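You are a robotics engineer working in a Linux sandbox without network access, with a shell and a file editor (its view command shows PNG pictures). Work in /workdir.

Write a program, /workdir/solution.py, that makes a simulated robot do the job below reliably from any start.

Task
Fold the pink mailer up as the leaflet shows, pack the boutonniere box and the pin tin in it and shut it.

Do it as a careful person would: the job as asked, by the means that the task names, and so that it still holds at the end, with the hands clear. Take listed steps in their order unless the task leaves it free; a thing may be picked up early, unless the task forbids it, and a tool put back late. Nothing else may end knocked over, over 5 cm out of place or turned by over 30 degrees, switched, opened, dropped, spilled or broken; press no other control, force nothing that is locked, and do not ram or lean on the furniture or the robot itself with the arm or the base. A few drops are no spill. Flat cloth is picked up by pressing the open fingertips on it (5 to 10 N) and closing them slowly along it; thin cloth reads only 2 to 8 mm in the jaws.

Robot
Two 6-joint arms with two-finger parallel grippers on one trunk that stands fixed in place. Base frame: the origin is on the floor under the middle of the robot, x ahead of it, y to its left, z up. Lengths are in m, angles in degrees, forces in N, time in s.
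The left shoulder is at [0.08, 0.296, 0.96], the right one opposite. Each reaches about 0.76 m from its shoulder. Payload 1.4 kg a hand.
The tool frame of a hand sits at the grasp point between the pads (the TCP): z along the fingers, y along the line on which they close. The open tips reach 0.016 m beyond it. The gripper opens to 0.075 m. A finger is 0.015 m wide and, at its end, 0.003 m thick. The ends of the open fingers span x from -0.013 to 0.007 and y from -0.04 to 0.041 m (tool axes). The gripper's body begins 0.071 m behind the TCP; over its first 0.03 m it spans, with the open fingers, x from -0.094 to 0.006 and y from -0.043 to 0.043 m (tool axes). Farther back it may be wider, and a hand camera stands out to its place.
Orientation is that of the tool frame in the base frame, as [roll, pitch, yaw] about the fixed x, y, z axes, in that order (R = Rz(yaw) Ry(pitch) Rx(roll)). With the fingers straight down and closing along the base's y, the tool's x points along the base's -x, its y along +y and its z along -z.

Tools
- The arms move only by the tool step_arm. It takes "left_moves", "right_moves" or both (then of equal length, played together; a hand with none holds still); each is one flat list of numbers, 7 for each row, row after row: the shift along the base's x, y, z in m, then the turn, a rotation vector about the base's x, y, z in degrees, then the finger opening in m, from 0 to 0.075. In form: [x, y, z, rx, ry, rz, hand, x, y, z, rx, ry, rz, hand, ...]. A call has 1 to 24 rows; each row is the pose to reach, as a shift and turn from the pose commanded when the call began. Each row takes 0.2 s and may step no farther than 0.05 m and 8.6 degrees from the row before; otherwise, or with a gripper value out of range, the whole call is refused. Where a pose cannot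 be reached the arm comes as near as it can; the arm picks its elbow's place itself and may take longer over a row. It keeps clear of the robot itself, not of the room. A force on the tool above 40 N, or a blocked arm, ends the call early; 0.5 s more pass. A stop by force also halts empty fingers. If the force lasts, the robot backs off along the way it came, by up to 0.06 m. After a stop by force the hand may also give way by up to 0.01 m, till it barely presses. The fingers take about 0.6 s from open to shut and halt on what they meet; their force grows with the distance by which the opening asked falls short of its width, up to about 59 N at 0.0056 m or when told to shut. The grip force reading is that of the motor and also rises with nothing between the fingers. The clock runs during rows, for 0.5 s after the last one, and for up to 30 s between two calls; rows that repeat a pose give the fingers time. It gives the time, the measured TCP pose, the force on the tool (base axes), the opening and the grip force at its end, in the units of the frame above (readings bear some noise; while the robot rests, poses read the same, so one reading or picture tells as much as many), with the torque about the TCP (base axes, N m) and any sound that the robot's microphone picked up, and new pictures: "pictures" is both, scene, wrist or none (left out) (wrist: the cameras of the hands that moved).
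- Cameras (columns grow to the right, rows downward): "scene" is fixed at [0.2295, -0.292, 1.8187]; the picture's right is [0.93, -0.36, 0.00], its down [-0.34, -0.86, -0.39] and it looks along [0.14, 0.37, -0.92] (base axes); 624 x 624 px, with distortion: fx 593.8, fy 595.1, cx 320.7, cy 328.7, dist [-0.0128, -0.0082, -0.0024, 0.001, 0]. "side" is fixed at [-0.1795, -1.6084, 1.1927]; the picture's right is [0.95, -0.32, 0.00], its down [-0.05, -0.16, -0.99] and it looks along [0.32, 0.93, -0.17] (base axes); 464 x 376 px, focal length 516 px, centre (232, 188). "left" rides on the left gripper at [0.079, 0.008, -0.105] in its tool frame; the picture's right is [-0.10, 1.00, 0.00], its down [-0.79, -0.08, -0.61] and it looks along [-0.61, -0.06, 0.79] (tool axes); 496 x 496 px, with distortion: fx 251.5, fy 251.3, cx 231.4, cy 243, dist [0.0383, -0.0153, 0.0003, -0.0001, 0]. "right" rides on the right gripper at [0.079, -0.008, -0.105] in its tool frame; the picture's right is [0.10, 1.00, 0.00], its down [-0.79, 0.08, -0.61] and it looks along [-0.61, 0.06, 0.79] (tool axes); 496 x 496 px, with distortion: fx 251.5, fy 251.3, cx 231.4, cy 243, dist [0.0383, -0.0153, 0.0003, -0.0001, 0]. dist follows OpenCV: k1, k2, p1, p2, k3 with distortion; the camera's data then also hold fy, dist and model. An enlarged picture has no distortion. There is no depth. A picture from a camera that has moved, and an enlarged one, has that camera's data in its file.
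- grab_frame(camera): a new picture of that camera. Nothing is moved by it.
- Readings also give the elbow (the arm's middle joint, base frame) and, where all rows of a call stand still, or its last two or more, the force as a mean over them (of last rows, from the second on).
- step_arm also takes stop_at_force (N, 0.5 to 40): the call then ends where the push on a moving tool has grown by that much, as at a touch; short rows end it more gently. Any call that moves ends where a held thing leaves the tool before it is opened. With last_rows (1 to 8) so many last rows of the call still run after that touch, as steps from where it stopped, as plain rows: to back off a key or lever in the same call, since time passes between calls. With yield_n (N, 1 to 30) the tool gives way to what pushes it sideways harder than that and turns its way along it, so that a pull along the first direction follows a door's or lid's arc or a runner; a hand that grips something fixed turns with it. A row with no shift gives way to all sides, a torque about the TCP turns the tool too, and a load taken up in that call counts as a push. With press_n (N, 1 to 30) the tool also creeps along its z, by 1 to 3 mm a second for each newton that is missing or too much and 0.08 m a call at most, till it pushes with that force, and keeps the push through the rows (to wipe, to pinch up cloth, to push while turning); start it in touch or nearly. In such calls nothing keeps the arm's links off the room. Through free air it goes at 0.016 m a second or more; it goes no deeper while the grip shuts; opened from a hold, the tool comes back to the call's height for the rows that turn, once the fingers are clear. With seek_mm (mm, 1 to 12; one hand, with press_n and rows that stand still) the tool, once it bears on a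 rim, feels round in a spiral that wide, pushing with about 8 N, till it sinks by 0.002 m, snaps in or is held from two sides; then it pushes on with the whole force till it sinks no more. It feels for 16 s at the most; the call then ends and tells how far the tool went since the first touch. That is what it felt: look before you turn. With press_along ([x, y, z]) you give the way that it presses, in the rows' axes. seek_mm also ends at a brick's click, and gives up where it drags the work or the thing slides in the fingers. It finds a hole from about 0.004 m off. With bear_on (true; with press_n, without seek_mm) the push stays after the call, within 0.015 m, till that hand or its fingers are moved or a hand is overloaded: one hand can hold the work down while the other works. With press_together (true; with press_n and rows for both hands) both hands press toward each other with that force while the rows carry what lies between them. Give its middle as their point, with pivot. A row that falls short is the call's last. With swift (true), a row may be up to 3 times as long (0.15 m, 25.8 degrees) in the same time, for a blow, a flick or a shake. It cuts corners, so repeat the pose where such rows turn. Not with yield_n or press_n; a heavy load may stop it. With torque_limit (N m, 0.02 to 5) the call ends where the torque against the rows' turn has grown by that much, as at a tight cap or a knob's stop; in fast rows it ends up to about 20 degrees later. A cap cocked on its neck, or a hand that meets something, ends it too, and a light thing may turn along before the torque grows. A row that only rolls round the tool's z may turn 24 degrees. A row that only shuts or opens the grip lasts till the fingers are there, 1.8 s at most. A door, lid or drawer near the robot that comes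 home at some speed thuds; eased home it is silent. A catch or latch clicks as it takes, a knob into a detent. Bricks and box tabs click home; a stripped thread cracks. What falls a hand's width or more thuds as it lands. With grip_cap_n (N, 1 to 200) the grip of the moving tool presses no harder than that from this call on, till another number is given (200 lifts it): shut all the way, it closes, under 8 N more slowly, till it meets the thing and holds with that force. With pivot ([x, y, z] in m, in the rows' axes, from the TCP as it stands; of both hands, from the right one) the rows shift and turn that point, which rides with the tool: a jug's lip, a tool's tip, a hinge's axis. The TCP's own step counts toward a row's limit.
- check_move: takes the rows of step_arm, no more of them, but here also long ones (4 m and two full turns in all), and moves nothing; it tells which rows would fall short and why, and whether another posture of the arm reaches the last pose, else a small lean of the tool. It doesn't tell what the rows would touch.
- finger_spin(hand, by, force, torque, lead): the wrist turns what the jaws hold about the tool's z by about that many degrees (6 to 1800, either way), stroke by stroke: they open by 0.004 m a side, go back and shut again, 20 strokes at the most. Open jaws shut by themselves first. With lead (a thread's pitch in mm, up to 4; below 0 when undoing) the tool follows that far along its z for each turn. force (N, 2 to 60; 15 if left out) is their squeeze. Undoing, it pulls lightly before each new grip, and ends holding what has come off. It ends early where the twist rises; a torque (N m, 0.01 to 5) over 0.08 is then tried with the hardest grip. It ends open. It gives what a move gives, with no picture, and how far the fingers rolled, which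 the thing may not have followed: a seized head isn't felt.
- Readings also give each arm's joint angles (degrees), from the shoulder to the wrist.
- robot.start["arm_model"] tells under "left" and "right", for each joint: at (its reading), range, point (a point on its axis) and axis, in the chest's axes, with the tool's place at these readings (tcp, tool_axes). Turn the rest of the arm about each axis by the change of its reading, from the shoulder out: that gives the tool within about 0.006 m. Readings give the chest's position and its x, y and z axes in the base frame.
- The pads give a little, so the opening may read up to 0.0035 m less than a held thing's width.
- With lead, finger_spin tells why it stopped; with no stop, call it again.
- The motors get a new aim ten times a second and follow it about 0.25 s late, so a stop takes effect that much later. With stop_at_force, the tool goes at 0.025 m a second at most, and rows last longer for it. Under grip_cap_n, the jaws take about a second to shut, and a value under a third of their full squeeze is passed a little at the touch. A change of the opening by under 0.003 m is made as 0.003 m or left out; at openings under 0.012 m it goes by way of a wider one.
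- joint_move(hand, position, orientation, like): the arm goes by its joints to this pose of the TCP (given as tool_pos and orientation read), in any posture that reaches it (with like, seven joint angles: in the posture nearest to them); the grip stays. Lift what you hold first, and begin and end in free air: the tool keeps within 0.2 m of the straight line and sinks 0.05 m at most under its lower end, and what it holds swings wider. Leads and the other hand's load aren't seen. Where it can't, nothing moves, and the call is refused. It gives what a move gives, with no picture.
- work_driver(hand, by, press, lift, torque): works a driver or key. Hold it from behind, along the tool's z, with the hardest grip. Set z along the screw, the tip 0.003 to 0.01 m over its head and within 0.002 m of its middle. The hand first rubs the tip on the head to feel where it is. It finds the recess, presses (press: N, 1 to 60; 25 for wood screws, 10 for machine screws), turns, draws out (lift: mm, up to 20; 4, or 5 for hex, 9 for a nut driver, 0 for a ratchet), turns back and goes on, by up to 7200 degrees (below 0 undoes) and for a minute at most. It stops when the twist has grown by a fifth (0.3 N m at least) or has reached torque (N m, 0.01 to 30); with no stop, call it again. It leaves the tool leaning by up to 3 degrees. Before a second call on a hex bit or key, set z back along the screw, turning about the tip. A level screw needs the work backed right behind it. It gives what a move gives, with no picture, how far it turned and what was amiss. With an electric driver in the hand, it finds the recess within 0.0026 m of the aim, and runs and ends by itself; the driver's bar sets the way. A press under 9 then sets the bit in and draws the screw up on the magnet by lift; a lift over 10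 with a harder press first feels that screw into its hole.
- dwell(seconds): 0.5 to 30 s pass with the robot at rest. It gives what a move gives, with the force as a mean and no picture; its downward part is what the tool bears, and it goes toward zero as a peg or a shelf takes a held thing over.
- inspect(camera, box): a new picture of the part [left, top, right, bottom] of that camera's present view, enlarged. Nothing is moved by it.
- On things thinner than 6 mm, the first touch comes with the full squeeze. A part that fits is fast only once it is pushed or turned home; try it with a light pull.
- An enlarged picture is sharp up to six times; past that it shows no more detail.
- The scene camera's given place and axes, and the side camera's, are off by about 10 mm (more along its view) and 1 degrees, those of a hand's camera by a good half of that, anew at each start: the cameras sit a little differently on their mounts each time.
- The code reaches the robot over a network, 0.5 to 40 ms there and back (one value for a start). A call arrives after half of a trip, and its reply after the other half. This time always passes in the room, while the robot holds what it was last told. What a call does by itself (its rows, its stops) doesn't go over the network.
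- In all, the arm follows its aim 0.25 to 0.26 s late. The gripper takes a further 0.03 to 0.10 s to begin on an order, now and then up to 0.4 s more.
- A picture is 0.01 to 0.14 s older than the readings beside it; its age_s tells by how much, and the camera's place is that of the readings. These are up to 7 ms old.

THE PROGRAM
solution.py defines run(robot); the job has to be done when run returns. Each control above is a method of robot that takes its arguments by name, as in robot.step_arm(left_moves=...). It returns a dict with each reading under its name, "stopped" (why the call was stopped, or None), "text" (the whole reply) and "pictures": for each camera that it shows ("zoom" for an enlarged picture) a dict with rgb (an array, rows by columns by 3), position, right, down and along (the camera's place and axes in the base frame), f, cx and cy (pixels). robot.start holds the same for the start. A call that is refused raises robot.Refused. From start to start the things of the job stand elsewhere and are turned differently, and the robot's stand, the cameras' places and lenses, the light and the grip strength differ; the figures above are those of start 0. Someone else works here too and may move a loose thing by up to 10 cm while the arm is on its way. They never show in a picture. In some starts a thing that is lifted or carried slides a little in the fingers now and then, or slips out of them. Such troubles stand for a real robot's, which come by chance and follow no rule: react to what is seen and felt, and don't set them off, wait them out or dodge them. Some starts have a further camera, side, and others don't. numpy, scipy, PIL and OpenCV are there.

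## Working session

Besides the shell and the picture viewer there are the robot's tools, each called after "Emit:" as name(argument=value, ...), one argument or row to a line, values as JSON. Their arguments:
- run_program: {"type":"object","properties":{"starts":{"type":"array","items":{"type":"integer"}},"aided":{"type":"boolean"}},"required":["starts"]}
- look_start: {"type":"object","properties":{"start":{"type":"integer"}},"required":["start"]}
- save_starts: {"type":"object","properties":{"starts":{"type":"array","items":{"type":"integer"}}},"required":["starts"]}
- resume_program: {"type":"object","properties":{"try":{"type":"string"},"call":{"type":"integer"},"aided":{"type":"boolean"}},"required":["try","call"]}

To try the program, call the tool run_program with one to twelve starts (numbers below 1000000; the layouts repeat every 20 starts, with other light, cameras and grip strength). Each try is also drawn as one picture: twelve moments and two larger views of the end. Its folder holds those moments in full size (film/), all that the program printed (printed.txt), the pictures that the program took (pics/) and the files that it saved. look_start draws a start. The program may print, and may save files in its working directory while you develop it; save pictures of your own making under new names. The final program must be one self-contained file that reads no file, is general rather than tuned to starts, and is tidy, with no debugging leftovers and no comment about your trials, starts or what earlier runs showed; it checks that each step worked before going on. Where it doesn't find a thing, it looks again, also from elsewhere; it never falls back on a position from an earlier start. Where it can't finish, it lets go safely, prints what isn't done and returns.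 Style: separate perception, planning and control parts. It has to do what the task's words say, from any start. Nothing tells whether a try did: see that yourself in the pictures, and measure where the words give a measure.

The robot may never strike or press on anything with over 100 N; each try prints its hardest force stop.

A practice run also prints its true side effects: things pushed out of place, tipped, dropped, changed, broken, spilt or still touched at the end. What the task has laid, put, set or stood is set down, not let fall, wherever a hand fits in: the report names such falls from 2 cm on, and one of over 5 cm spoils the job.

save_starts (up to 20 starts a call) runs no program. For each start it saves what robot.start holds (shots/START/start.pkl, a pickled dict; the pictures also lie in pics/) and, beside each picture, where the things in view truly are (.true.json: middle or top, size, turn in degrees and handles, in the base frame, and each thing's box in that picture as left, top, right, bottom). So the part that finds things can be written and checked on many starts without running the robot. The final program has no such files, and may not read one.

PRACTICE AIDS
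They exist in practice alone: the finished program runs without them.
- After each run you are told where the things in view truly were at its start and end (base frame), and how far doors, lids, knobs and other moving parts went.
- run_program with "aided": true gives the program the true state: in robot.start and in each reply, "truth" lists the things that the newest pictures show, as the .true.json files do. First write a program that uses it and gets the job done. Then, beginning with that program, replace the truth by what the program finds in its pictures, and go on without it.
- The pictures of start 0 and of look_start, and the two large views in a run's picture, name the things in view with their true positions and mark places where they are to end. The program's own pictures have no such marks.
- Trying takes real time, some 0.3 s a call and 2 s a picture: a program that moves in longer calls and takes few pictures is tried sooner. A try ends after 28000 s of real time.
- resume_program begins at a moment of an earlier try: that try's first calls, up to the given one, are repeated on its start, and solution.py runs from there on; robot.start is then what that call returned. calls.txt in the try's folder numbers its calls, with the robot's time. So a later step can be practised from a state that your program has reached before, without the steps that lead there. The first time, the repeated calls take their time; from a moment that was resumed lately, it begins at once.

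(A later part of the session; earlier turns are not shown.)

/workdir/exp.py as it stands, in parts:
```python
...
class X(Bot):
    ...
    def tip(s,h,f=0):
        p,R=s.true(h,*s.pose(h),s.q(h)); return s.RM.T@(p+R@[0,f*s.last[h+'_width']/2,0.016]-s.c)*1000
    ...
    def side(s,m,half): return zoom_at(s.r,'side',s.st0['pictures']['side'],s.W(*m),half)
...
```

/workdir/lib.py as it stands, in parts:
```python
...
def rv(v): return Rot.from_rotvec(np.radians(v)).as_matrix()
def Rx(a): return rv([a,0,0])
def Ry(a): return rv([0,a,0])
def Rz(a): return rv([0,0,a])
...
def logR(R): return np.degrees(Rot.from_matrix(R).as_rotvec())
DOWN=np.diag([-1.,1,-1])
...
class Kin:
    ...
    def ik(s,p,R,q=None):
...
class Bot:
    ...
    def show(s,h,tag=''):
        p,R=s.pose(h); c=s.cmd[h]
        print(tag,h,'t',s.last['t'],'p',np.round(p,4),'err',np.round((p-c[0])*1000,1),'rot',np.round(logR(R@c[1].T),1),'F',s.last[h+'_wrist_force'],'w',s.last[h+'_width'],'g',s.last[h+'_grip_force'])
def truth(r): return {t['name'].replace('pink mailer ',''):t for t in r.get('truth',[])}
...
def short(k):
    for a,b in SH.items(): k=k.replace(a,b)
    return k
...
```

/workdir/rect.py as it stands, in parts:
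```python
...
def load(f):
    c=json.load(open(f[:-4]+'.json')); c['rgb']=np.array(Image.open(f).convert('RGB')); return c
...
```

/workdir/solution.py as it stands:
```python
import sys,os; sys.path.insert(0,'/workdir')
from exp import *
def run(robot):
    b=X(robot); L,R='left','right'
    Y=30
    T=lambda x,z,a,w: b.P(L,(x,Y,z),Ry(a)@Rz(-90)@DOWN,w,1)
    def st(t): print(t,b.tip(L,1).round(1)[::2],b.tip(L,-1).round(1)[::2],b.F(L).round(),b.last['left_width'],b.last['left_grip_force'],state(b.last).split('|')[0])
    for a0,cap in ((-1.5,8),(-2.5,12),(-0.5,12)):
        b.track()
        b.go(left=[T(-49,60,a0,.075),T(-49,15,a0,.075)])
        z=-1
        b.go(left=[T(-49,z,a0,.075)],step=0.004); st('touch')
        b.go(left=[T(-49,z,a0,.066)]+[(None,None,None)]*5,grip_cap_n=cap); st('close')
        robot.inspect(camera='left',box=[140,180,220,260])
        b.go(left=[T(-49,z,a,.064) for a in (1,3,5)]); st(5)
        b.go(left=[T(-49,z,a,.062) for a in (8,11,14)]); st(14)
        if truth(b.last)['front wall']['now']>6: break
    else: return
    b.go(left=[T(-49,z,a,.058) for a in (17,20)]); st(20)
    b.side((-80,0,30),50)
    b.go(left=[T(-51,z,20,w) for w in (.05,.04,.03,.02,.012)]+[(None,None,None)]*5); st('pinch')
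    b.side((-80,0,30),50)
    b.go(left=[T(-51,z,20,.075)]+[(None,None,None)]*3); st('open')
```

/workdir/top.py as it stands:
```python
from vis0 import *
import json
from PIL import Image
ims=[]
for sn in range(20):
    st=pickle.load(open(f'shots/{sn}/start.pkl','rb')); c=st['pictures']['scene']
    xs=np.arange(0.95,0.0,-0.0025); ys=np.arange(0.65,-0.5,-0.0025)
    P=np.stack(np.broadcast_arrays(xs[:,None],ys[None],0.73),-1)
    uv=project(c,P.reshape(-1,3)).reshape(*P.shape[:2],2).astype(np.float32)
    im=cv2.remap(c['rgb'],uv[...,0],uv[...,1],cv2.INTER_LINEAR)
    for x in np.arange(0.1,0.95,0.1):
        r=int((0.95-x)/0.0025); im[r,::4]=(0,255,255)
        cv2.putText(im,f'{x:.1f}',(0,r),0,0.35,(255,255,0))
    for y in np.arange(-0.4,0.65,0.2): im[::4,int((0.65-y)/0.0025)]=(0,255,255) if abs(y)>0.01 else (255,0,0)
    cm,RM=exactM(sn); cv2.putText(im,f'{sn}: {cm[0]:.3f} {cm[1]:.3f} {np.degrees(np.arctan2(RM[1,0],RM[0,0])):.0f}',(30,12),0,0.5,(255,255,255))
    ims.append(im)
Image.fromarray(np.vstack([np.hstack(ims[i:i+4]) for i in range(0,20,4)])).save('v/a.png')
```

View /workdir/v/a.png

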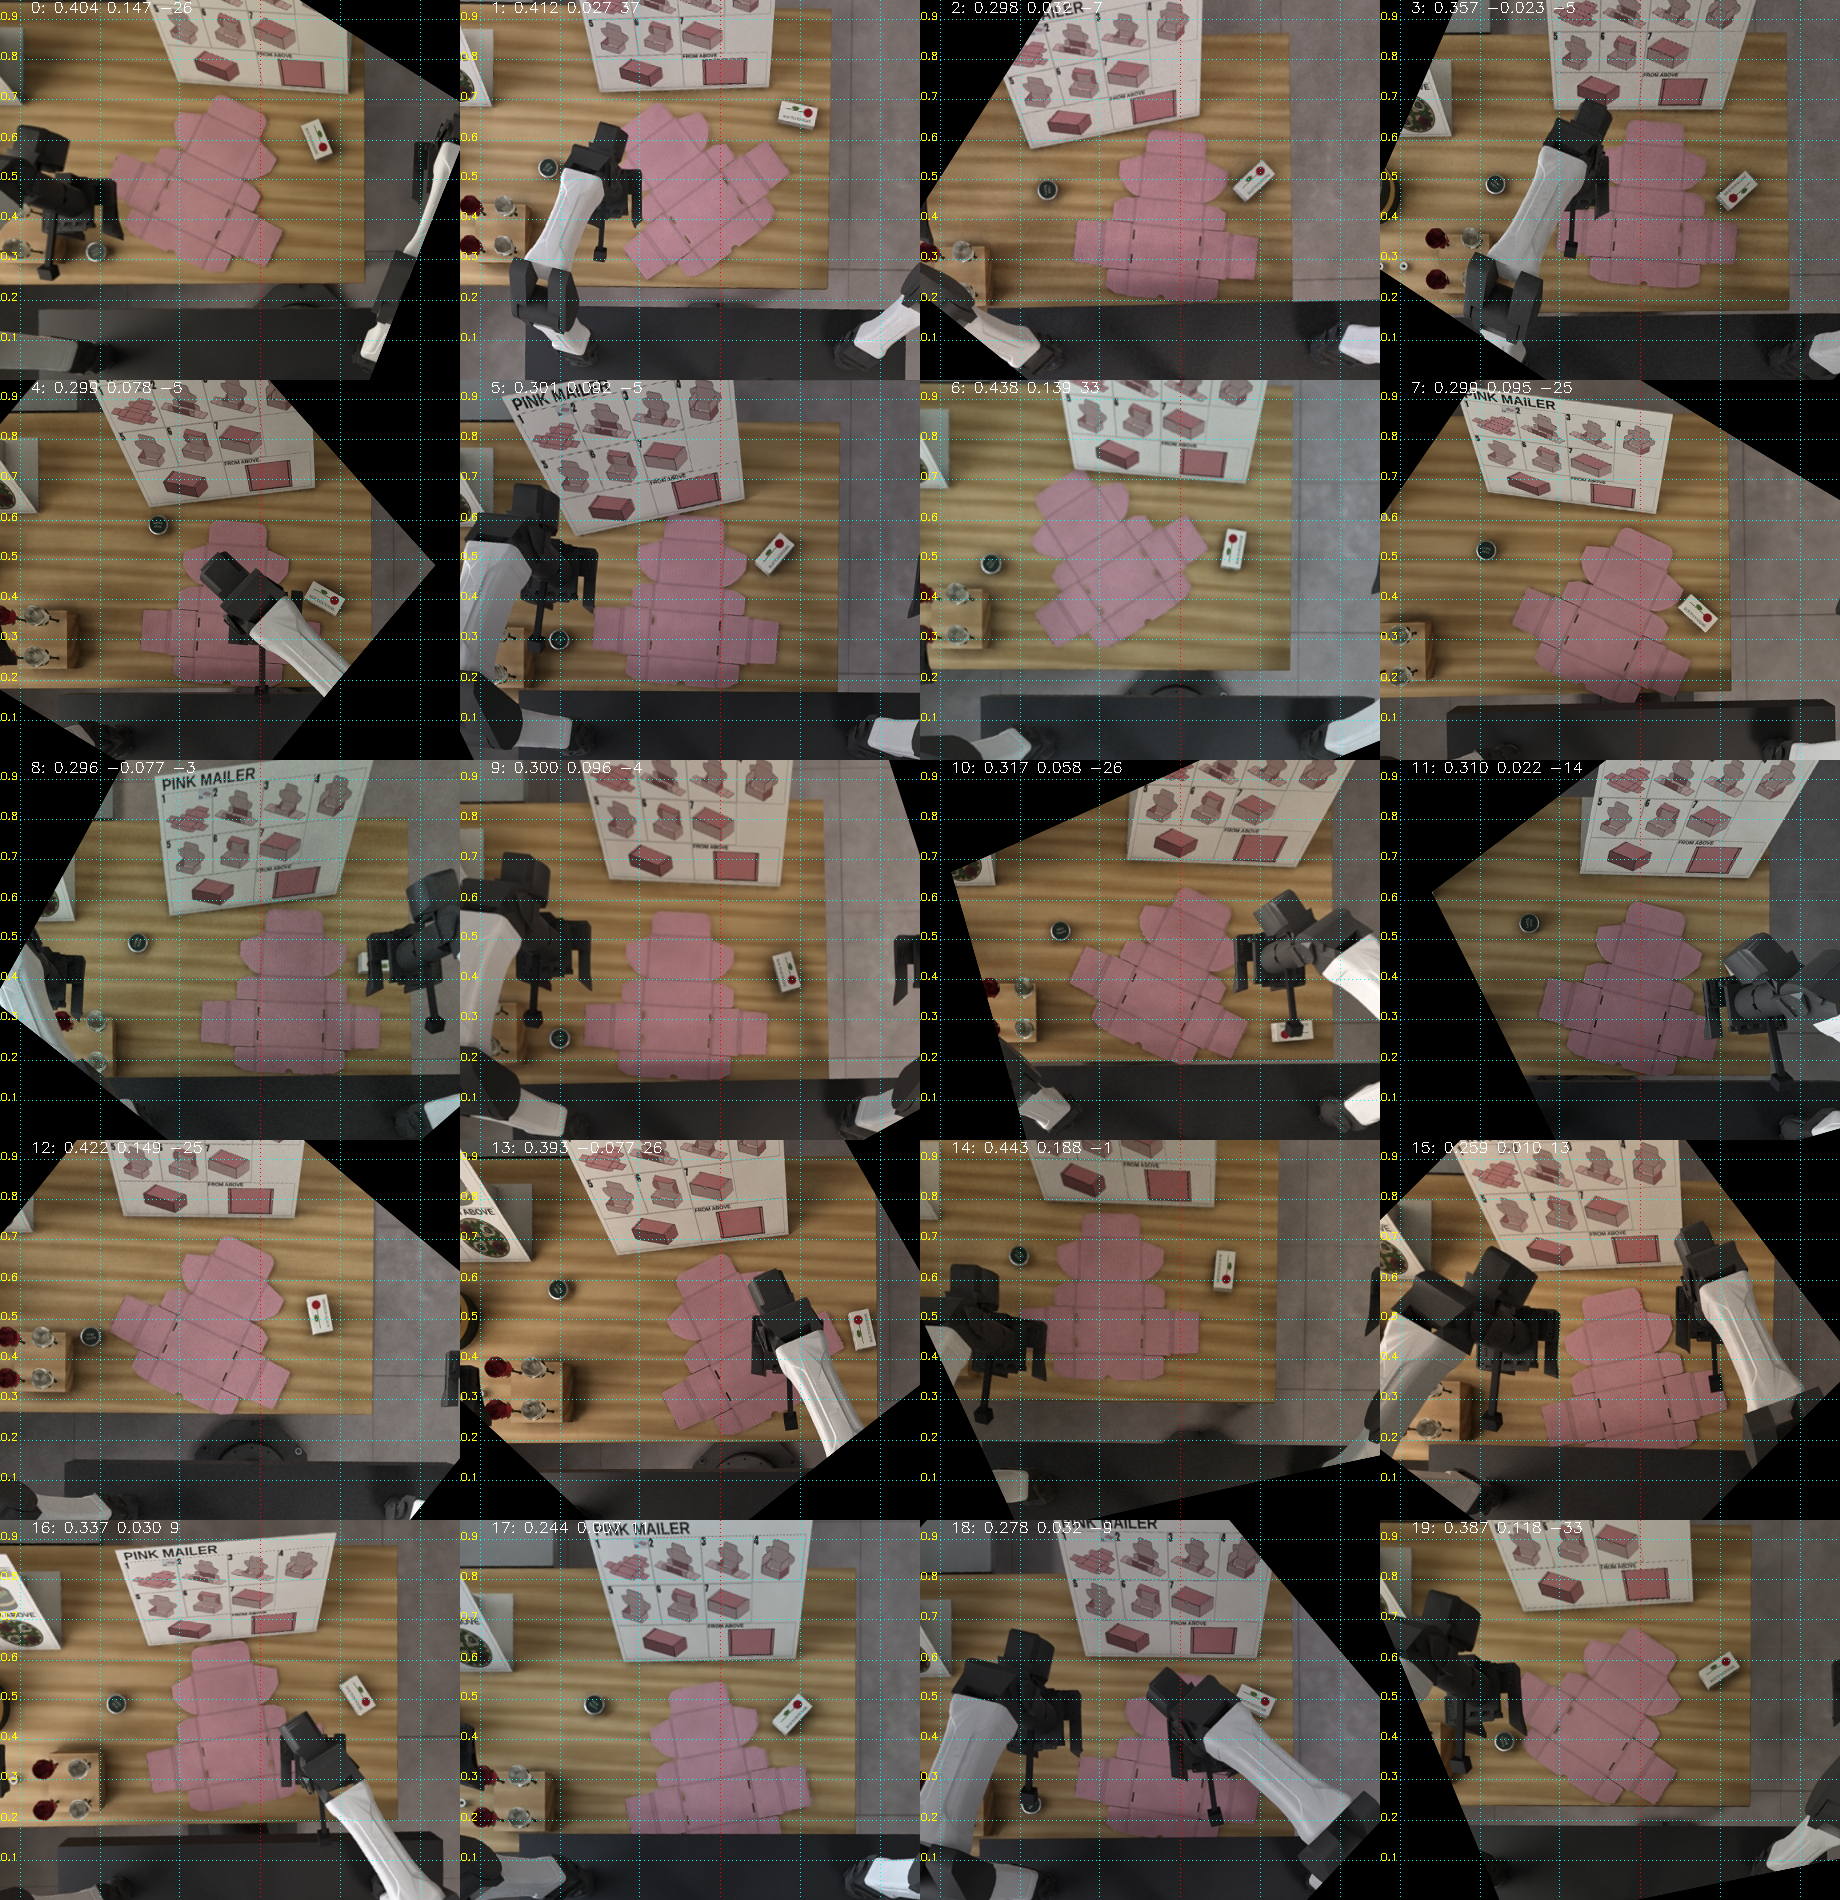

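```bash
cd /workdir
cat gr.py | head -30; for r in 003_start3 004_start4 005_start3; do echo $r; ls runs/$r/pics | grep png | tr '\n' ' '; done; cat runs/005_start3/solution.py | head -30; python3 -c "
import pickle;st=pickle.load(open('shots/14/start.pkl','rb'));print(st['arm_model']['left'])"
```

```text
from lib import *
from PIL import Image, ImageDraw
out=pickle.load(open('runs/004_start4/grip.pkl','rb'))
ims=[]
for i,(c,(p,R)) in enumerate(out):
    S=3 if i%2==0 else 6
    n=620/S
    z=(np.arange(620)/S+ (-(n-30) if i%2==0 else -(n-30)))/1000; a=(np.arange(620)/S-n/2+(-20 if i<2 else 0))/1000
    Z,A=np.meshgrid(z,a,indexing='ij')
    L=np.c_[A.ravel(),0*A.ravel(),Z.ravel()] if i<2 else np.c_[0*A.ravel(),A.ravel(),Z.ravel()]
    uv=project(c,p+L@R.T).astype(np.float32).reshape(620,620,2)
    im=cv2.remap(c['rgb'],uv[...,0],uv[...,1],cv2.INTER_CUBIC); im=(255*(im/255)**0.55).astype(np.uint8)
    im=Image.fromarray(im); d=ImageDraw.Draw(im)
    for k in range(-200,200,10 if i%2 else 20):
        x=(k/1000-a[0])*1000*S; y=(k/1000-z[0])*1000*S
        d.line([x,0,x,620],fill=(0,255,255) if k else (255,0,0)); d.line([0,y,620,y],fill=(0,255,255) if k else (255,0,0)); d.text((x+1,0),str(k),fill=(255,255,0)); d.text((0,y),str(k),fill=(255,255,0))
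    ims.append(im)
W=Image.new('RGB',(1860,1240))
for i,im in enumerate(ims): W.paste(im,(620*(i//2),620*(i%2)))
W.save('v/a.png')
003_start3
000_left.png 000_right.png 000_scene.png 000_side.png 002_zoom.png 003_left.png 004_left.png 008_zoom.png 009_zoom.png 012_zoom.png 013_zoom.png 015_zoom.png 016_zoom.png 018_zoom.png 019_zoom.png 004_start4
000_left.png 000_right.png 000_scene.png 000_side.png 002_zoom.png 003_zoom.png 004_zoom.png 005_zoom.png 006_zoom.png 010_zoom.png 011_zoom.png 014_zoom.png 015_zoom.png 019_zoom.png 020_zoom.png 005_start3
000_left.png 000_right.png 000_scene.png 000_side.png 001_left.png 001_right.png 001_scene.png 011_zoom.png 018_zoom.png 023_zoom.png 026_zoom.png 031_zoom.png 032_right.png 032_scene.png import sys,os; sys.path.insert(0,'/workdir')
from lib import *
def run(robot):
    b=Bot(robot); c,RM=Mframe(truth(robot.start))
    sd=robot.start['pictures']['side']
    def W(x,y,z): return c+RM@np.array([x,y,z])/1000
    def tcp(tip,R): return tip-R@[0,0,0.016]
    def st(tag):
        T=truth(b.last); print(tag,{k:v['now'] for k,v in T.items() if 'now' in v and abs(v['now'])>0.4},T['pink mailer']['centre'],T['pink mailer']['yaw'],T['pink mailer']['tilt'])
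    RL=RM@DOWN; RR=RM@Rx(30)@DOWN
    b.go(left=[(tcp(W(0,50,80),RL),RL,0.0),(tcp(W(0,50,15),RL),RL,0.0)],right=[(tcp(W(0,-240,120),RR),RR,0.0),(tcp(W(0,-240,15),RR),RR,0.0)],pictures='both'); st('near')
    for z in (10,6,3,0,-3,-6,-9,-12):
        b.go(left=[(tcp(W(0,50,z),RL),RL,0.0)]*3,right=[(tcp(W(0,-240,max(z,-6)),RR),RR,0.0)]*3); b.show('left',z); b.show('right',z)
    zoom_at(robot,'side',sd,W(0,-222,20),40)
    for y in (-232,-227,-222,-218,-214):
        b.go(right=[(tcp(W(0,y,-3),RR),RR,0.0)]*2); b.show('right',y); st('push')
    zoom_at(robot,'side',sd,W(0,-222,20),40)
    for y,z in ((-214,0),(-214,4),(-214,8),(-213,14),(-210,22),(-200,35),(-170,40),(-140,45)):
        b.go(right=[(tcp(W(0,y,z),RR),RR,0.0)]*2,step=0.01); b.show('right',(y,z)); st('lift')
        if z in (8,22,45): zoom_at(robot,'side',sd,W(0,-170,40),70)
    b.go(right=[(tcp(W(0,-260,45),RR),RR,0.0)],pictures='both'); st('back')
    b.last=robot.dwell(seconds=10); st('dwell')
{'at': [0.15, 1.92, 0.0, 111.44, 66.57, 90.37, 0.04], 'range': [[-148.0, 173.0], [-88.0, 118.0], [0.0, 0.0], [2.0, 175.0], [-88.0, 88.0], [2.0, 178.0], [-118.0, 118.0]], 'point': [[0.06, 0.3, -0.0409], [0.08, 0.2999, 0.0], [0.08, 0.2999, 0.0], [0.0888, 0.2999, 0.2639], [0.3375, 0.2993, 0.2218], [0.3771, 0.2992, 0.1479], [0.3377, 0.2995, 0.1125]], 'axis': [[0.0, 0.0, -1.0], [0.0026, 1.0, 0.0], [0.0, 0.0, 0.0], [0.0026, 1.0, 0.0], [0.0026, 1.0, 0.0], [1.0, -0.0026, 0.0013], [-0.0014, -0.0065, 1.0]], 'slides': [False, False, False, False, False, False, False], 'tcp': [0.2939, 0.3004, -0.0185], 'tool_axes': [[-1.0, 0.0019, -0.0013], [0.0019, 1.0, 0.0065], [0.0014, 0.0065, -1.0]]}
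```

```bash
cd /workdir; python3 gr.py
```

```text
(no output)
```

View /workdir/v/a.png

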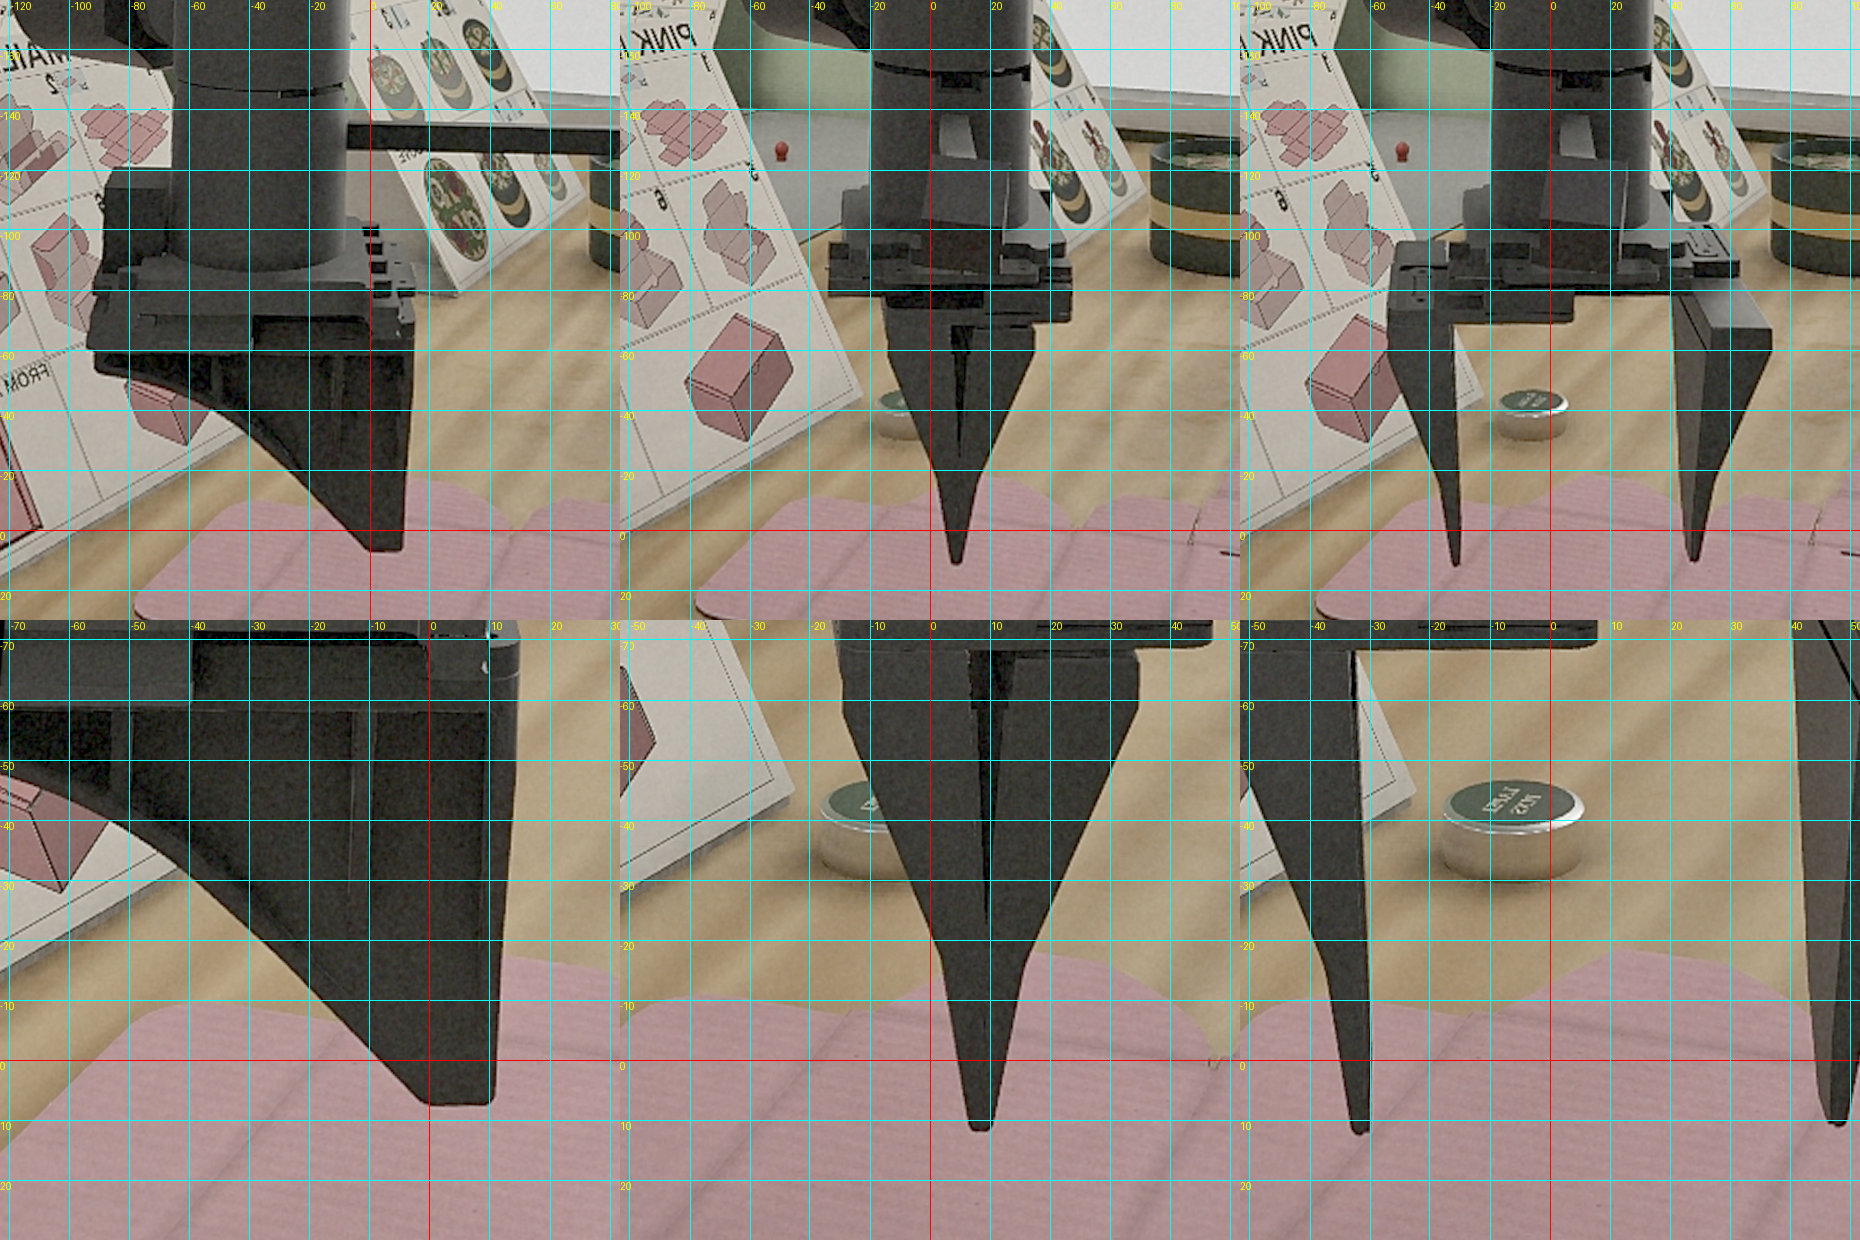

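```bash
cd /workdir
cat > model.py <<'E'
from lib import *
T2=1.5
def mir(poly): return poly+[(x,-y) for x,y in poly[::-1]]
# name: (parent, hinge point (x,y), outward direction, polygon)
PAN={'base':(None,(0,0),(1,0),[(56.4,88.3),(-56.4,88.3),(-56.4,-88.3),(56.4,-88.3)]),
 'F':('base',(-56.4,0),(-1,0),mir([(-56.4,85),(-121,85)])),
 'B':('base',(56.4,0),(1,0),mir([(56.4,85),(121.9,85)])),
 'L':('B',(121.9,0),(1,0),mir([(121.9,77.3),(231.8,77.3)])),
 'K':('L',(231.8,0),(1,0),mir([(231.8,72.4),(270,72.4),(280,69.7),(287.3,62.4),(290,52.4)]))}
EAR=[(59.2,85),(119.2,85),(117.3,112),(103,137),(63.3,137),(59.2,133)]
for n,s in (('l',1),('r',-1)):
    f=lambda poly,a=1:[(a*x,s*y) for x,y in poly]
    PAN[n+'FE']=('F',(0,85*s),(0,s),f(EAR,-1)); PAN[n+'BE']=('B',(0,85*s),(0,s),f(EAR))
    PAN[n+'O']=('base',(0,88.3*s),(0,s),f([(57.7,88.3),(57.7,153.3),(-57.7,153.3),(-57.7,88.3)]))
    PAN[n+'T']=(n+'O',(0,153.3*s),(0,s),f([(53.6,153.3),(53.6,160.3),(-53.6,160.3),(-53.6,153.3)]))
    PAN[n+'I']=(n+'T',(0,160.3*s),(0,s),f([(53.6,160.3),(50.6,222.2),(-50.6,222.2),(-53.6,160.3)]))
    PAN[n+'W']=('L',(0,77.3*s),(0,s),f([(224.5,77.3),(204.5,132.8),(170.5,132.8),(146.5,115.8),(136.7,105.3),(129.6,94.7),(125.8,84.3),(124.5,77.3)]))
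def frames(A):
    F={}
    for k,(par,h,d,_) in PAN.items():
        if par is None: F[k]=(np.eye(3),np.zeros(3)); continue
        h=np.array([*h,T2]); R=rv(np.cross([*d,0],[0,0,1])*A.get(k,0)); Rp,tp=F[par]
        F[k]=(Rp@R,tp+Rp@(h-R@h))
    return F
def place(A,k,p):
    R,t=frames(A)[k]; return np.array(p,float)@R.T+t
def centre(k):
    P=np.array(PAN[k][3]); return np.r_[(P.min(0)+P.max(0))/2,T2]
def chain(k): return [] if k=='base' else chain(PAN[k][0])+[k]
E
cat > t.py <<'E'
from model import *
st=pickle.load(open('shots/14/start.pkl','rb')); K=Kin(st,'left')
for name,R in (('camL',Rz(-90)@DOWN),('camL out25',Rx(-25)@Rz(-90)@DOWN),('camBack',DOWN),('camBack t25',Ry(-25)@DOWN),('camL fwd30',Ry(30)@Rz(-90)@DOWN),('camL back30',Ry(-30)@Rz(-90)@DOWN)):
  for z in (0.735,0.95):
    s=f'{name} z{z}: '
    for y in (0.3,0.15,0.05,-0.05):
        ok=[x for x in np.arange(0.14,0.8,0.02) if K.ik(np.array([x,y,z])-R@[0,0,.016],R,np.array([np.degrees(np.arctan2(0.3-y,x-0.06)),30,90,60,90,0]))[1]<1e-3]
        s+=f' y{y}: '+(f'{min(ok):.2f}-{max(ok):.2f}' if ok else '-')
    print(s)
E
python3 t.py
```

```text
camL z0.735:  y0.3: 0.16-0.58 y0.15: 0.14-0.56 y0.05: 0.14-0.50 y-0.05: 0.14-0.42
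camL z0.95:  y0.3: 0.14-0.50 y0.15: 0.14-0.46 y0.05: 0.14-0.38 y-0.05: 0.14-0.26
camL out25 z0.735:  y0.3: 0.14-0.58 y0.15: 0.14-0.58 y0.05: 0.14-0.56 y-0.05: 0.14-0.50
camL out25 z0.95:  y0.3: 0.20-0.48 y0.15: 0.14-0.50 y0.05: 0.14-0.48 y-0.05: 0.14-0.44
camBack z0.735:  y0.3: 0.14-0.54 y0.15: 0.14-0.52 y0.05: 0.14-0.48 y-0.05: 0.14-0.42
camBack z0.95:  y0.3: 0.14-0.46 y0.15: 0.14-0.42 y0.05: 0.14-0.38 y-0.05: 0.14-0.28
camBack t25 z0.735:  y0.3: 0.24-0.66 y0.15: 0.14-0.64 y0.05: 0.14-0.60 y-0.05: 0.14-0.52
camBack t25 z0.95:  y0.3: 0.14-0.60 y0.15: 0.14-0.58 y0.05: 0.14-0.52 y-0.05: 0.14-0.44
camL fwd30 z0.735:  y0.3: 0.14-0.44 y0.15: 0.14-0.40 y0.05: 0.14-0.36 y-0.05: 0.14-0.28
camL fwd30 z0.95:  y0.3: - y0.15: 0.14-0.16 y0.05: 0.14-0.16 y-0.05: -
camL back30 z0.735:  y0.3: 0.30-0.72 y0.15: 0.14-0.68 y0.05: 0.14-0.62 y-0.05: 0.14-0.54
camL back30 z0.95:  y0.3: 0.16-0.66 y0.15: 0.14-0.64 y0.05: 0.14-0.58 y-0.05: 0.14-0.48
```

```bash
cd /workdir; cat > h2.py <<'E'
from exp import *
from model import *
L,R='left','right'
SG={L:1,R:-1}
def OB(h,back=0,out=0): return Rx(-out*SG[h])@Ry(-back)@DOWN          # camera toward robot, jaws along Y
def OS(h,out=0,back=0): return Ry(-back)@Rx(-out*SG[h])@Rz(-90*SG[h])@DOWN  # camera outboard, jaws along X
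HOLD=[(None,None,None)]
class Y(X):
    def __init__(s,robot):
        s.A={}
        try: s.A=pickle.load(open('/workdir/angles.pkl','rb')) if robot.start['t']>0 else {}
        except Exception: pass
        super().__init__(robot)
    def track(s):
        T={short(k).replace('lid','L').replace('pink mailer','base'):v for k,v in truth(s.last).items()}
        for k,v in T.items():
            if 'now' in v and k in PAN: s.A[k]=v['now']
        ks=[k for k in T if k in PAN and all(c in T for c in chain(k))]
        if len(ks)<2: return
        ref=lambda k:{'lW':(176.5,101),'rW':(176.5,-101),'lI':(0,192),'rI':(0,-192)}.get(k,(np.sign(centre(k)[0])*87.7,np.sign(centre(k)[1])*110) if k[-1]=='E' else centre(k)[:2])
        A=np.array([place(s.A,k,[*ref(k),1.5])[:2] for k in ks])/1000; B=np.array([T[k]['centre'][:2] for k in ks])
        a=A-A.mean(0); b=B-B.mean(0); th=np.arctan2((a[:,0]*b[:,1]-a[:,1]*b[:,0]).sum(),(a*b).sum()); s.RM=Rz(np.degrees(th))
        s.c=np.r_[B.mean(0)-s.RM[:2,:2]@A.mean(0),0.73]
    def look(s):
        r=s.r.grab_frame(camera='scene'); s.last={**s.last,'truth':r['truth']}; s.track()
    def st(s,tag,h=None,f=0):
        c,RM=s.c,s.RM; s.track()
        print(tag,*([s.tip(h,f).round(),s.F(h).round(),round(s.last[h+'_width']*1000,1),s.last[h+'_grip_force']] if h else []),' '.join(f'{k}={v:.0f}' for k,v in s.A.items() if abs(v)>1.6),'|',(s.c[:2]*1000).round(),round(np.degrees(np.arctan2(s.RM[1,0],s.RM[0,0])),1))
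        s.c,s.RM=c,RM
    def mv(s,h,way,**k): return s.go(**{h:way},**k)
    def hover(s,h,tip,RR,w,f=0,zs=140):
        p,R0,_=s.cmd[h]; t=s.P(h,tip,RR,w,f); top=max(0.73+zs/1000,0)
        way=[]
        if p[2]<top: way.append((np.r_[p[:2],top],R0,None))
        way.append((np.r_[t[0][:2],max(top,t[0][2])],t[1],w)); way.append(t); s.mv(h,way)
    def press(s,h,tip,RR,w,f=0,F=13):
        x,y,z=tip; s.mv(h,[s.P(h,(x,y,z+6),RR,w,f)],step=0.01); f0=s.F(h)[2]
        for dz in (1,-1,-3,-5,-7,-9,-11,-13):
            s.mv(h,[s.P(h,(x,y,z+dz),RR,w,f)],step=0.003)
            if s.F(h)[2]>F: break
        return z+dz
    def drag(s,h,goal,head):
        s.track(); RR=OS(h,10); s.hover(h,(0,0,25),RR,0.075); z=s.press(h,(0,0,3),RR,0.075,F=9)
        c0,R0=s.c.copy(),s.RM.copy(); d=logR(Rz(head)@R0.T); n=int(max(np.linalg.norm(np.r_[goal,.73]-c0)/0.015,abs(d[2])/4))+1; way=[]
        for k in range(1,n+1):
            s.c=c0+(np.r_[goal,.73]-c0)*k/n; s.RM=rv(d*k/n)@R0; way.append(s.P(h,(0,0,z),RR,0.075))
        s.mv(h,way+HOLD); s.mv(h,[s.P(h,(0,0,40),RR,0.075)],step=0.01); s.track(); s.st('drag')
    def prise(s,h,inner,u,R0,amax=30,cap=10,a0=-1.5,F=11):
        """inner: (x,y) of inner pad; u: outward unit dir"""
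        u=np.array([*u,0.]); ax=np.cross(u,[0,0,1]); f=-np.sign(R0[:,1]@u); O=lambda a: rv(ax*a)@R0
        low=lambda a: 6*abs(O(a)[2,0])
        s.hover(h,(*inner,25),O(a0),.075,f); z=s.press(h,(*inner,3+low(0)),O(a0),.075,f,F)
        T=lambda a,w,wc: (*s.P(h,(*inner,z),O(a),w,f)[:2],wc)
        s.mv(h,[T(a0,.071,.055)]+HOLD*5,grip_cap_n=cap); w=s.last[h+'_width']; s.st('close',h,f)
        s.mv(h,[T(a,w-a*4e-5,.045) for a in np.arange(a0+3,amax+1,3.5)]); s.st('rot',h,f)
        s.mv(h,[T(amax,.07,.075)]+HOLD,grip_cap_n=200); s.mv(h,[s.P(h,(*inner,z+50),O(amax*.6),.075,f)],step=0.015); s.st('rel')
    def save(s): pickle.dump(s.A,open('/workdir/angles.pkl','wb'))
E
cat > solution.py <<'E'
import sys,os; sys.path.insert(0,'/workdir')
from h2 import *
def run(robot):
    b=Y(robot)
    b.drag(L,(0.335,0.05),0)
    b.look()
    b.prise(L,(187,64),(0,1),OB(L,20),amax=35)
    b.side((187,100,20),60)
    b.look(); b.st('end'); b.save()
E
```

```text
(no output)
```

Emit:
run_program(
  starts=[14],
  aided=true,
)

```text
start 14: the program ran to its end; ended at 28 s after 22 calls; force stops 0; side effects: none; picture: runs/018_start14/film.png
truly, at the start (base frame, m): pink mailer middle [0.443, 0.188, 0.731], turned -91.0 degrees; boutonniere box middle [0.59, -0.098, 0.742], turned 175.0 degrees; pink mailer inside top [0.447, 0.188, 0.733], turned -91.0 degrees; pin tin middle [0.621, 0.407, 0.739], turned -133.0 degrees; pink mailer left front ear middle [0.357, 0.299, 0.731], turned to -0.0 degrees (shut 90.0, open 0.0); pink mailer front wall middle [0.355, 0.189, 0.731], turned to 0.0 degrees (shut 90.0, open 0.0); short cream rose middle [0.346, 0.533, 0.808], turned -90.0 degrees; pink mailer left outer wall middle [0.444, 0.309, 0.731],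 turned to -0.0 degrees (shut 90.0, open 0.0); pink mailer left wall top middle [0.445, 0.345, 0.731], turned to 0.0 degrees (shut 90.0, open 0.0); pink mailer left inner wall middle [0.445, 0.38, 0.731], turned to 0.0 degrees (shut 90.0, open 0.0); short cream rose middle [0.436, 0.533, 0.808], turned -90.0 degrees; pink mailer right front ear middle [0.355, 0.079, 0.731], turned to -0.0 degrees (shut 90.0, open 0.0); pink mailer left back ear middle [0.532, 0.297, 0.731], turned to 0.0 degrees (shut 90.0, open 0.0); short red rose middle [0.346, 0.609, 0.808], turned -90.0 degrees; pink mailer back wall middle [0.532, 0.187, 0.731], turned to -0.0 degrees (shut 90.0, open 0.0); rose rack middle [0.39, 0.572, 0.755], turned -90.0 degrees
truly, at the end (base frame, m): pink mailer middle [0.352, 0.082, 0.732], turned -80.0 degrees; boutonniere box middle [0.59, -0.098, 0.742], turned 175.0 degrees; pink mailer inside top [0.355, 0.082, 0.733], turned -80.0 degrees; pin tin middle [0.621, 0.407, 0.739], turned -133.0 degrees; pink mailer left lid wing middle [0.507, 0.213, 0.733], turned to 2.9 degrees (shut 90.0, open 0.0); pink mailer lid middle [0.525, 0.114, 0.731], turned to 0.0 degrees (shut 90.0, open 0.0); pink mailer left back ear middle [0.418, 0.206, 0.732], turned to 0.1 degrees (shut 90.0, open 0.0); pink mailer tuck flap middle [0.607, 0.129, 0.732], turned to 0.1 degrees (shut 90.0, open 0.0); pink mailer back wall middle [0.439, 0.098, 0.732], turned to -0.0 degrees (shut 90.0, open 0.0); pink mailer left outer wall middle [0.33, 0.201, 0.732], turned to 0.0 degrees (shut 90.0, open 0.0); pink mailer right lid wing middle [0.544, 0.014, 0.732], turned to 0.0 degrees (shut 90.0, open 0.0); pink mailer left wall top middle [0.323, 0.236, 0.732], turned to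 0.1 degrees (shut 90.0, open 0.0); pink mailer left inner wall middle [0.317, 0.271, 0.732], turned to -0.0 degrees (shut 90.0, open 0.0); pink mailer right back ear middle [0.458, -0.011, 0.732], turned to 0.0 degrees (shut 90.0, open 0.0); pink mailer left front ear middle [0.245, 0.174, 0.732], turned to 0.0 degrees (shut 90.0, open 0.0); pink mailer right outer wall middle [0.373, -0.037, 0.732], turned to 0.1 degrees (shut 90.0, open 0.0)
truly, parts that move: pink mailer left front ear turns from 90 (shut) to 0 (open) degrees: -0 at the start, -0 to -0 on the way, 0 at the end; pink mailer front wall turns from 90 (shut) to 0 (open) degrees: 0 at the start, 0 to 0.2 on the way, 0.2 at the end; pink mailer left outer wall turns from 90 (shut) to 0 (open) degrees: -0 at the start, -0 to 0.6 on the way, 0 at the end; pink mailer left wall top turns from 90 (shut) to 0 (open) degrees: 0 at the start, 0 to 0.1 on the way, 0.1 at the end; pink mailer left inner wall turns from 90 (shut) to 0 (open) degrees: 0 at the start, 0 to 0 on the way, -0 at the end; pink mailer right front ear turns from 90 (shut) to 0 (open) degrees: -0 at the start, -0 to -0 on the way, 0 at the end; pink mailer left back ear turns from 90 (shut) to 0 (open) degrees: 0 at the start, 0 to 0.1 on the way, 0.1 at the end; pink mailer back wall turns from 90 (shut) to 0 (open) degrees: -0 at the start, -0 to -0 on the way, -0 at the end
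drag  | [351.  81.] 9.9
close [186.  63.   5.] [-4.  3. 11.] 70.0 8.4  | [351.  81.] 10.0
rot [189.  68.   8.] [ 2. -1.  2.] 46.4 0.1 lW=3 | [352.  82.] 10.5
rel lW=3 | [351.  82.] 10.4
end lW=3 | [351.  82.] 10.4
```

```bash
cd /workdir; cat > solution.py <<'E'
import sys,os; sys.path.insert(0,'/workdir')
from h2 import *
def prise(s,key,h,inner,u,R0,cap,F,da,amax=36,a0=-2,chunk=2):
    u=np.array([*u,0.]); ax=np.cross(u,[0,0,1]); f=-np.sign(R0[:,1]@u); O=lambda a: rv(ax*a)@R0
    s.hover(h,(*inner,25),O(a0),.075,f); s.last=s.mv(h,HOLD,pictures='wrist'); z=s.press(h,(*inner,3+6*abs(R0[2,0])),O(a0),.075,f,F)
    T=lambda a,w,wc: (*s.P(h,(*inner,z),O(a),w,f)[:2],wc)
    def show(a):
        s.track(); print(f"{a:.0f}:{s.A.get(key,-9):.0f} w{s.last[h+'_width']*1000:.1f} g{s.last[h+'_grip_force']:.0f} F{s.F(h)[2]:.0f}",end=' | ')
    print(key,s.tip(h,f).round(1),s.tip(h,-f).round(1))
    s.mv(h,[T(a0,.071,.060)]+HOLD*5,grip_cap_n=cap); w=s.last[h+'_width']; show(a0)
    A=np.arange(a0+da,amax+1,da)
    for i in range(0,len(A),chunk):
        s.mv(h,[T(a,w-a*4e-5,.055) for a in A[i:i+chunk]],ang=8.5); show(A[i:i+chunk][-1])
    s.mv(h,[T(A[-1],.07,.075)]+HOLD,grip_cap_n=200); s.mv(h,[s.P(h,(*inner,z+50),O(amax*.6),.075,f)],step=0.015); show(0); print()
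def run(robot):
    b=Y(robot)
    prise(b,'F',L,(-49,30),(-1,0),OS(L,0),12,20,2,chunk=4)
    prise(b,'lI',L,(0,152),(0,1),OB(L,0),12,20,8,chunk=5)
    prise(b,'rI',R,(0,-152),(0,-1),OB(R,20),12,20,2,chunk=4)
    prise(b,'lW',L,(187,63),(0,1),OB(L,25),12,20,8,chunk=5)
E
```

```text
(no output)
```

Emit:
run_program(
  starts=[14],
  aided=true,
)

```text
start 14: the program ran to its end; ended at 77 s after 65 calls; force stops 0; side effects: none; picture: runs/019_start14/film.png
truly, at the start (base frame, m): pink mailer middle [0.443, 0.188, 0.731], turned -91.0 degrees; boutonniere box middle [0.59, -0.098, 0.742], turned 175.0 degrees; pink mailer inside top [0.447, 0.188, 0.733], turned -91.0 degrees; pin tin middle [0.621, 0.407, 0.739], turned -133.0 degrees; pink mailer left front ear middle [0.357, 0.299, 0.731], turned to -0.0 degrees (shut 90.0, open 0.0); pink mailer front wall middle [0.355, 0.189, 0.731], turned to 0.0 degrees (shut 90.0, open 0.0); short cream rose middle [0.346, 0.533, 0.808], turned -90.0 degrees; pink mailer left outer wall middle [0.444, 0.309, 0.731], turned to -0.0 degrees (shut 90.0, open 0.0); pink mailer left wall top middle [0.445, 0.345, 0.731], turned to 0.0 degrees (shut 90.0, open 0.0); pink mailer left inner wall middle [0.445, 0.38, 0.731], turned to 0.0 degrees (shut 90.0, open 0.0); short cream rose middle [0.436, 0.533, 0.808], turned -90.0 degrees; pink mailer right front ear middle [0.355, 0.079, 0.731], turned to -0.0 degrees (shut 90.0, open 0.0); pink mailer left back ear middle [0.532, 0.297, 0.731], turned to 0.0 degrees (shut 90.0, open 0.0); short red rose middle [0.346, 0.609, 0.808], turned -90.0 degrees; pink mailer back wall middle [0.532, 0.187, 0.731], turned to -0.0 degrees (shut 90.0,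 open 0.0); rose rack middle [0.39, 0.572, 0.755], turned -90.0 degrees
truly, at the end (base frame, m): pink mailer middle [0.445, 0.19, 0.732], turned -91.0 degrees; boutonniere box middle [0.59, -0.098, 0.742], turned 175.0 degrees; pink mailer inside top [0.449, 0.19, 0.733], turned -91.0 degrees; pin tin middle [0.621, 0.407, 0.739], turned -133.0 degrees; pink mailer right inner wall middle [0.443, -0.002, 0.735], turned to 6.6 degrees (shut 90.0, open 0.0); pink mailer right wall top middle [0.443, 0.033, 0.732], turned to -1.0 degrees (shut 90.0, open 0.0); pink mailer left lid wing middle [0.623, 0.288, 0.737], turned to 13.7 degrees (shut 90.0, open 0.0); pink mailer right outer wall middle [0.444, 0.069, 0.732], turned to 0.1 degrees (shut 90.0, open 0.0); pink mailer lid middle [0.621, 0.188, 0.732], turned to 0.0 degrees (shut 90.0, open 0.0); pink mailer left back ear middle [0.534, 0.299, 0.732], turned to 0.1 degrees (shut 90.0, open 0.0); pink mailer right front ear middle [0.356, 0.081, 0.735], turned to -0.0 degrees (shut 90.0, open 0.0); pink mailer right back ear middle [0.531, 0.079, 0.732], turned to 0.1 degrees (shut 90.0, open 0.0); pink mailer tuck flap middle [0.705, 0.187, 0.732], turned to 0.2 degrees (shut 90.0, open 0.0); pink mailer back wall middle [0.534, 0.189, 0.732], turned to -0.0 degrees (shut 90.0, open 0.0); pink mailer left outer wall middle [0.446, 0.311, 0.732], turned to 0.1 degrees (shut 90.0, open 0.0); pink mailer front wall middle [0.356, 0.191, 0.735], turned to 6.0 degrees (shut 90.0, open 0.0)
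truly, parts that move: pink mailer left front ear turns from 90 (shut) to 0 (open) degrees: -0 at the start, -0 to -0 on the way, 0 at the end; pink mailer front wall turns from 90 (shut) to 0 (open) degrees: 0 at the start, 0 to 25.9 on the way, 6 at the end; pink mailer left outer wall turns from 90 (shut) to 0 (open) degrees: -0 at the start, -0.2 to 0.1 on the way, 0.1 at the end; pink mailer left wall top turns from 90 (shut) to 0 (open) degrees: 0 at the start, -1.3 to 5.7 on the way, -0.4 at the end; pink mailer left inner wall turns from 90 (shut) to 0 (open) degrees: 0 at the start, -0.2 to 29.8 on the way, 8.5 at the end; pink mailer right front ear turns from 90 (shut) to 0 (open) degrees: -0 at the start, -0 to -0 on the way, -0 at the end; pink mailer left back ear turns from 90 (shut) to 0 (open) degrees: 0 at the start, 0 to 0.1 on the way, 0.1 at the end; pink mailer back wall turns from 90 (shut) to 0 (open) degrees: -0 at the start, -0 to -0 on the way, -0 at the end
F [-50.6  31.2   1.9] [-125.4   30.7   -0. ]
-2:0 w69.0 g12 F24 | 6:9 w68.9 g10 F17 | 14:18 w68.3 g8 F14 | 22:26 w64.3 g4 F10 | 30:6 w56.4 g0 F5 | 36:6 w56.4 g0 F2 | 0:6 w75.0 g0 F-1 | 
lI [ -0.8 151.2   2. ] [ -0.7 226.1  -1.1]
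-2:-0 w73.8 g11 F21 | 30:30 w62.2 g6 F16 | 0:8 w75.0 g0 F-1 | 
rI [  -1.1 -152.6    2. ] [  -1.3 -227.6   -0.4]
-2:-0 w71.2 g9 F21 | 6:5 w69.2 g11 F17 | 14:9 w68.3 g8 F17 | 22:16 w63.6 g8 F13 | IK right [   0. -152.   -8.] 0.008 [ 49.  94.   2.  88. 124.  42.]
IK right [   0. -152.   -8.] 0.012 [ 49.  94.   2.  88. 126.  43.]
NOTE right hand out of reach, approached as far as the arm can: row 4 (row 4: the arm can't take that pose from this posture; short by 0.004 m and 4.0 degrees)
30:26 w58.7 g10 F10 | IK right [   0. -152.   -8.] 0.018 [ 50.  84.  22.  79. 127.  43.]
IK right [   0. -152.   -8.] 0.024 [ 50.  85.  22.  80. 128.  44.]
IK right [   0. -152.   -8.] 0.031 [ 50.  85.  22.  80. 129.  45.]
NOTE right hand out of reach, approached as far as the arm can: row 1 (row 1: the arm can't take that pose from this posture; short by 0.013 m and 4.0 degrees)
36:26 w58.7 g10 F12 | IK right [   0. -152.   -8.] 0.031 [ 50.  85.  22.  80. 129.  45.]
NOTE right hand out of reach, approached as far as the arm can: row 1 (row 1: the arm can't take that pose from this posture; short by 0.008 m and 4.0 degrees)
0:6 w75.0 g0 F-1 | 
lW [186.9  62.5   3.8] [187.  137.4   1. ]
-2:0 w68.7 g8 F14 | 30:14 w57.3 g0 F11 | 0:14 w75.0 g0 F0 |
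```

```bash
cd /workdir
python3 -c "
import pickle;pickle.dump({},open('angles.pkl','wb'))"
cat > solution.py <<'E'
import sys,os; sys.path.insert(0,'/workdir')
from h2 import *
def run(robot):
    b=Y(robot); b.look()
    RH=OS(R,35,15); b.hover(R,(-15,-72,25),RH,0); b.press(R,(-15,-72,6),RH,0,F=16); b.track()
    RR=OS(L,20,18); Yy=50
    T=lambda x,z,w=.04: b.P(L,(x,Yy,z),RR,w,-1)
    b.hover(L,(-127,Yy,25),RR,.04,-1); b.mv(L,[T(-127,5)],step=0.005); b.mv(L,[T(-112,5)],step=0.004,pictures='wrist'); b.st('in',L,-1)
    arc=lambda A,r: [T(-56.4-r*np.cos(np.radians(a)),1+r*np.sin(np.radians(a))) for a in A]
    b.mv(L,arc([8,14,20,26,32,38,44],52),step=0.006); b.st(44,L,-1)
    if b.A['F']<20: return
    b.side((-80,0,30),70)
    for a in (60,90,105,120,140):
        b.mv(L,arc(range(45,a+1,5),47)+HOLD,step=0.01); b.st(a,L,-1)
        b.mv(L,arc(range(a,9,-10),47) if 0 else arc(range(a,39,-10),47)+[T(-130,25)],step=0.008); b.st('back')
        b.mv(L,[T(-120,10)]+arc([20,30,40],50),step=0.01)
    b.mv(L,[T(-130,25)]); b.last=robot.dwell(seconds=30); b.st('dwell')
    b.side((-80,0,30),70)
E
```

```text
(no output)
```

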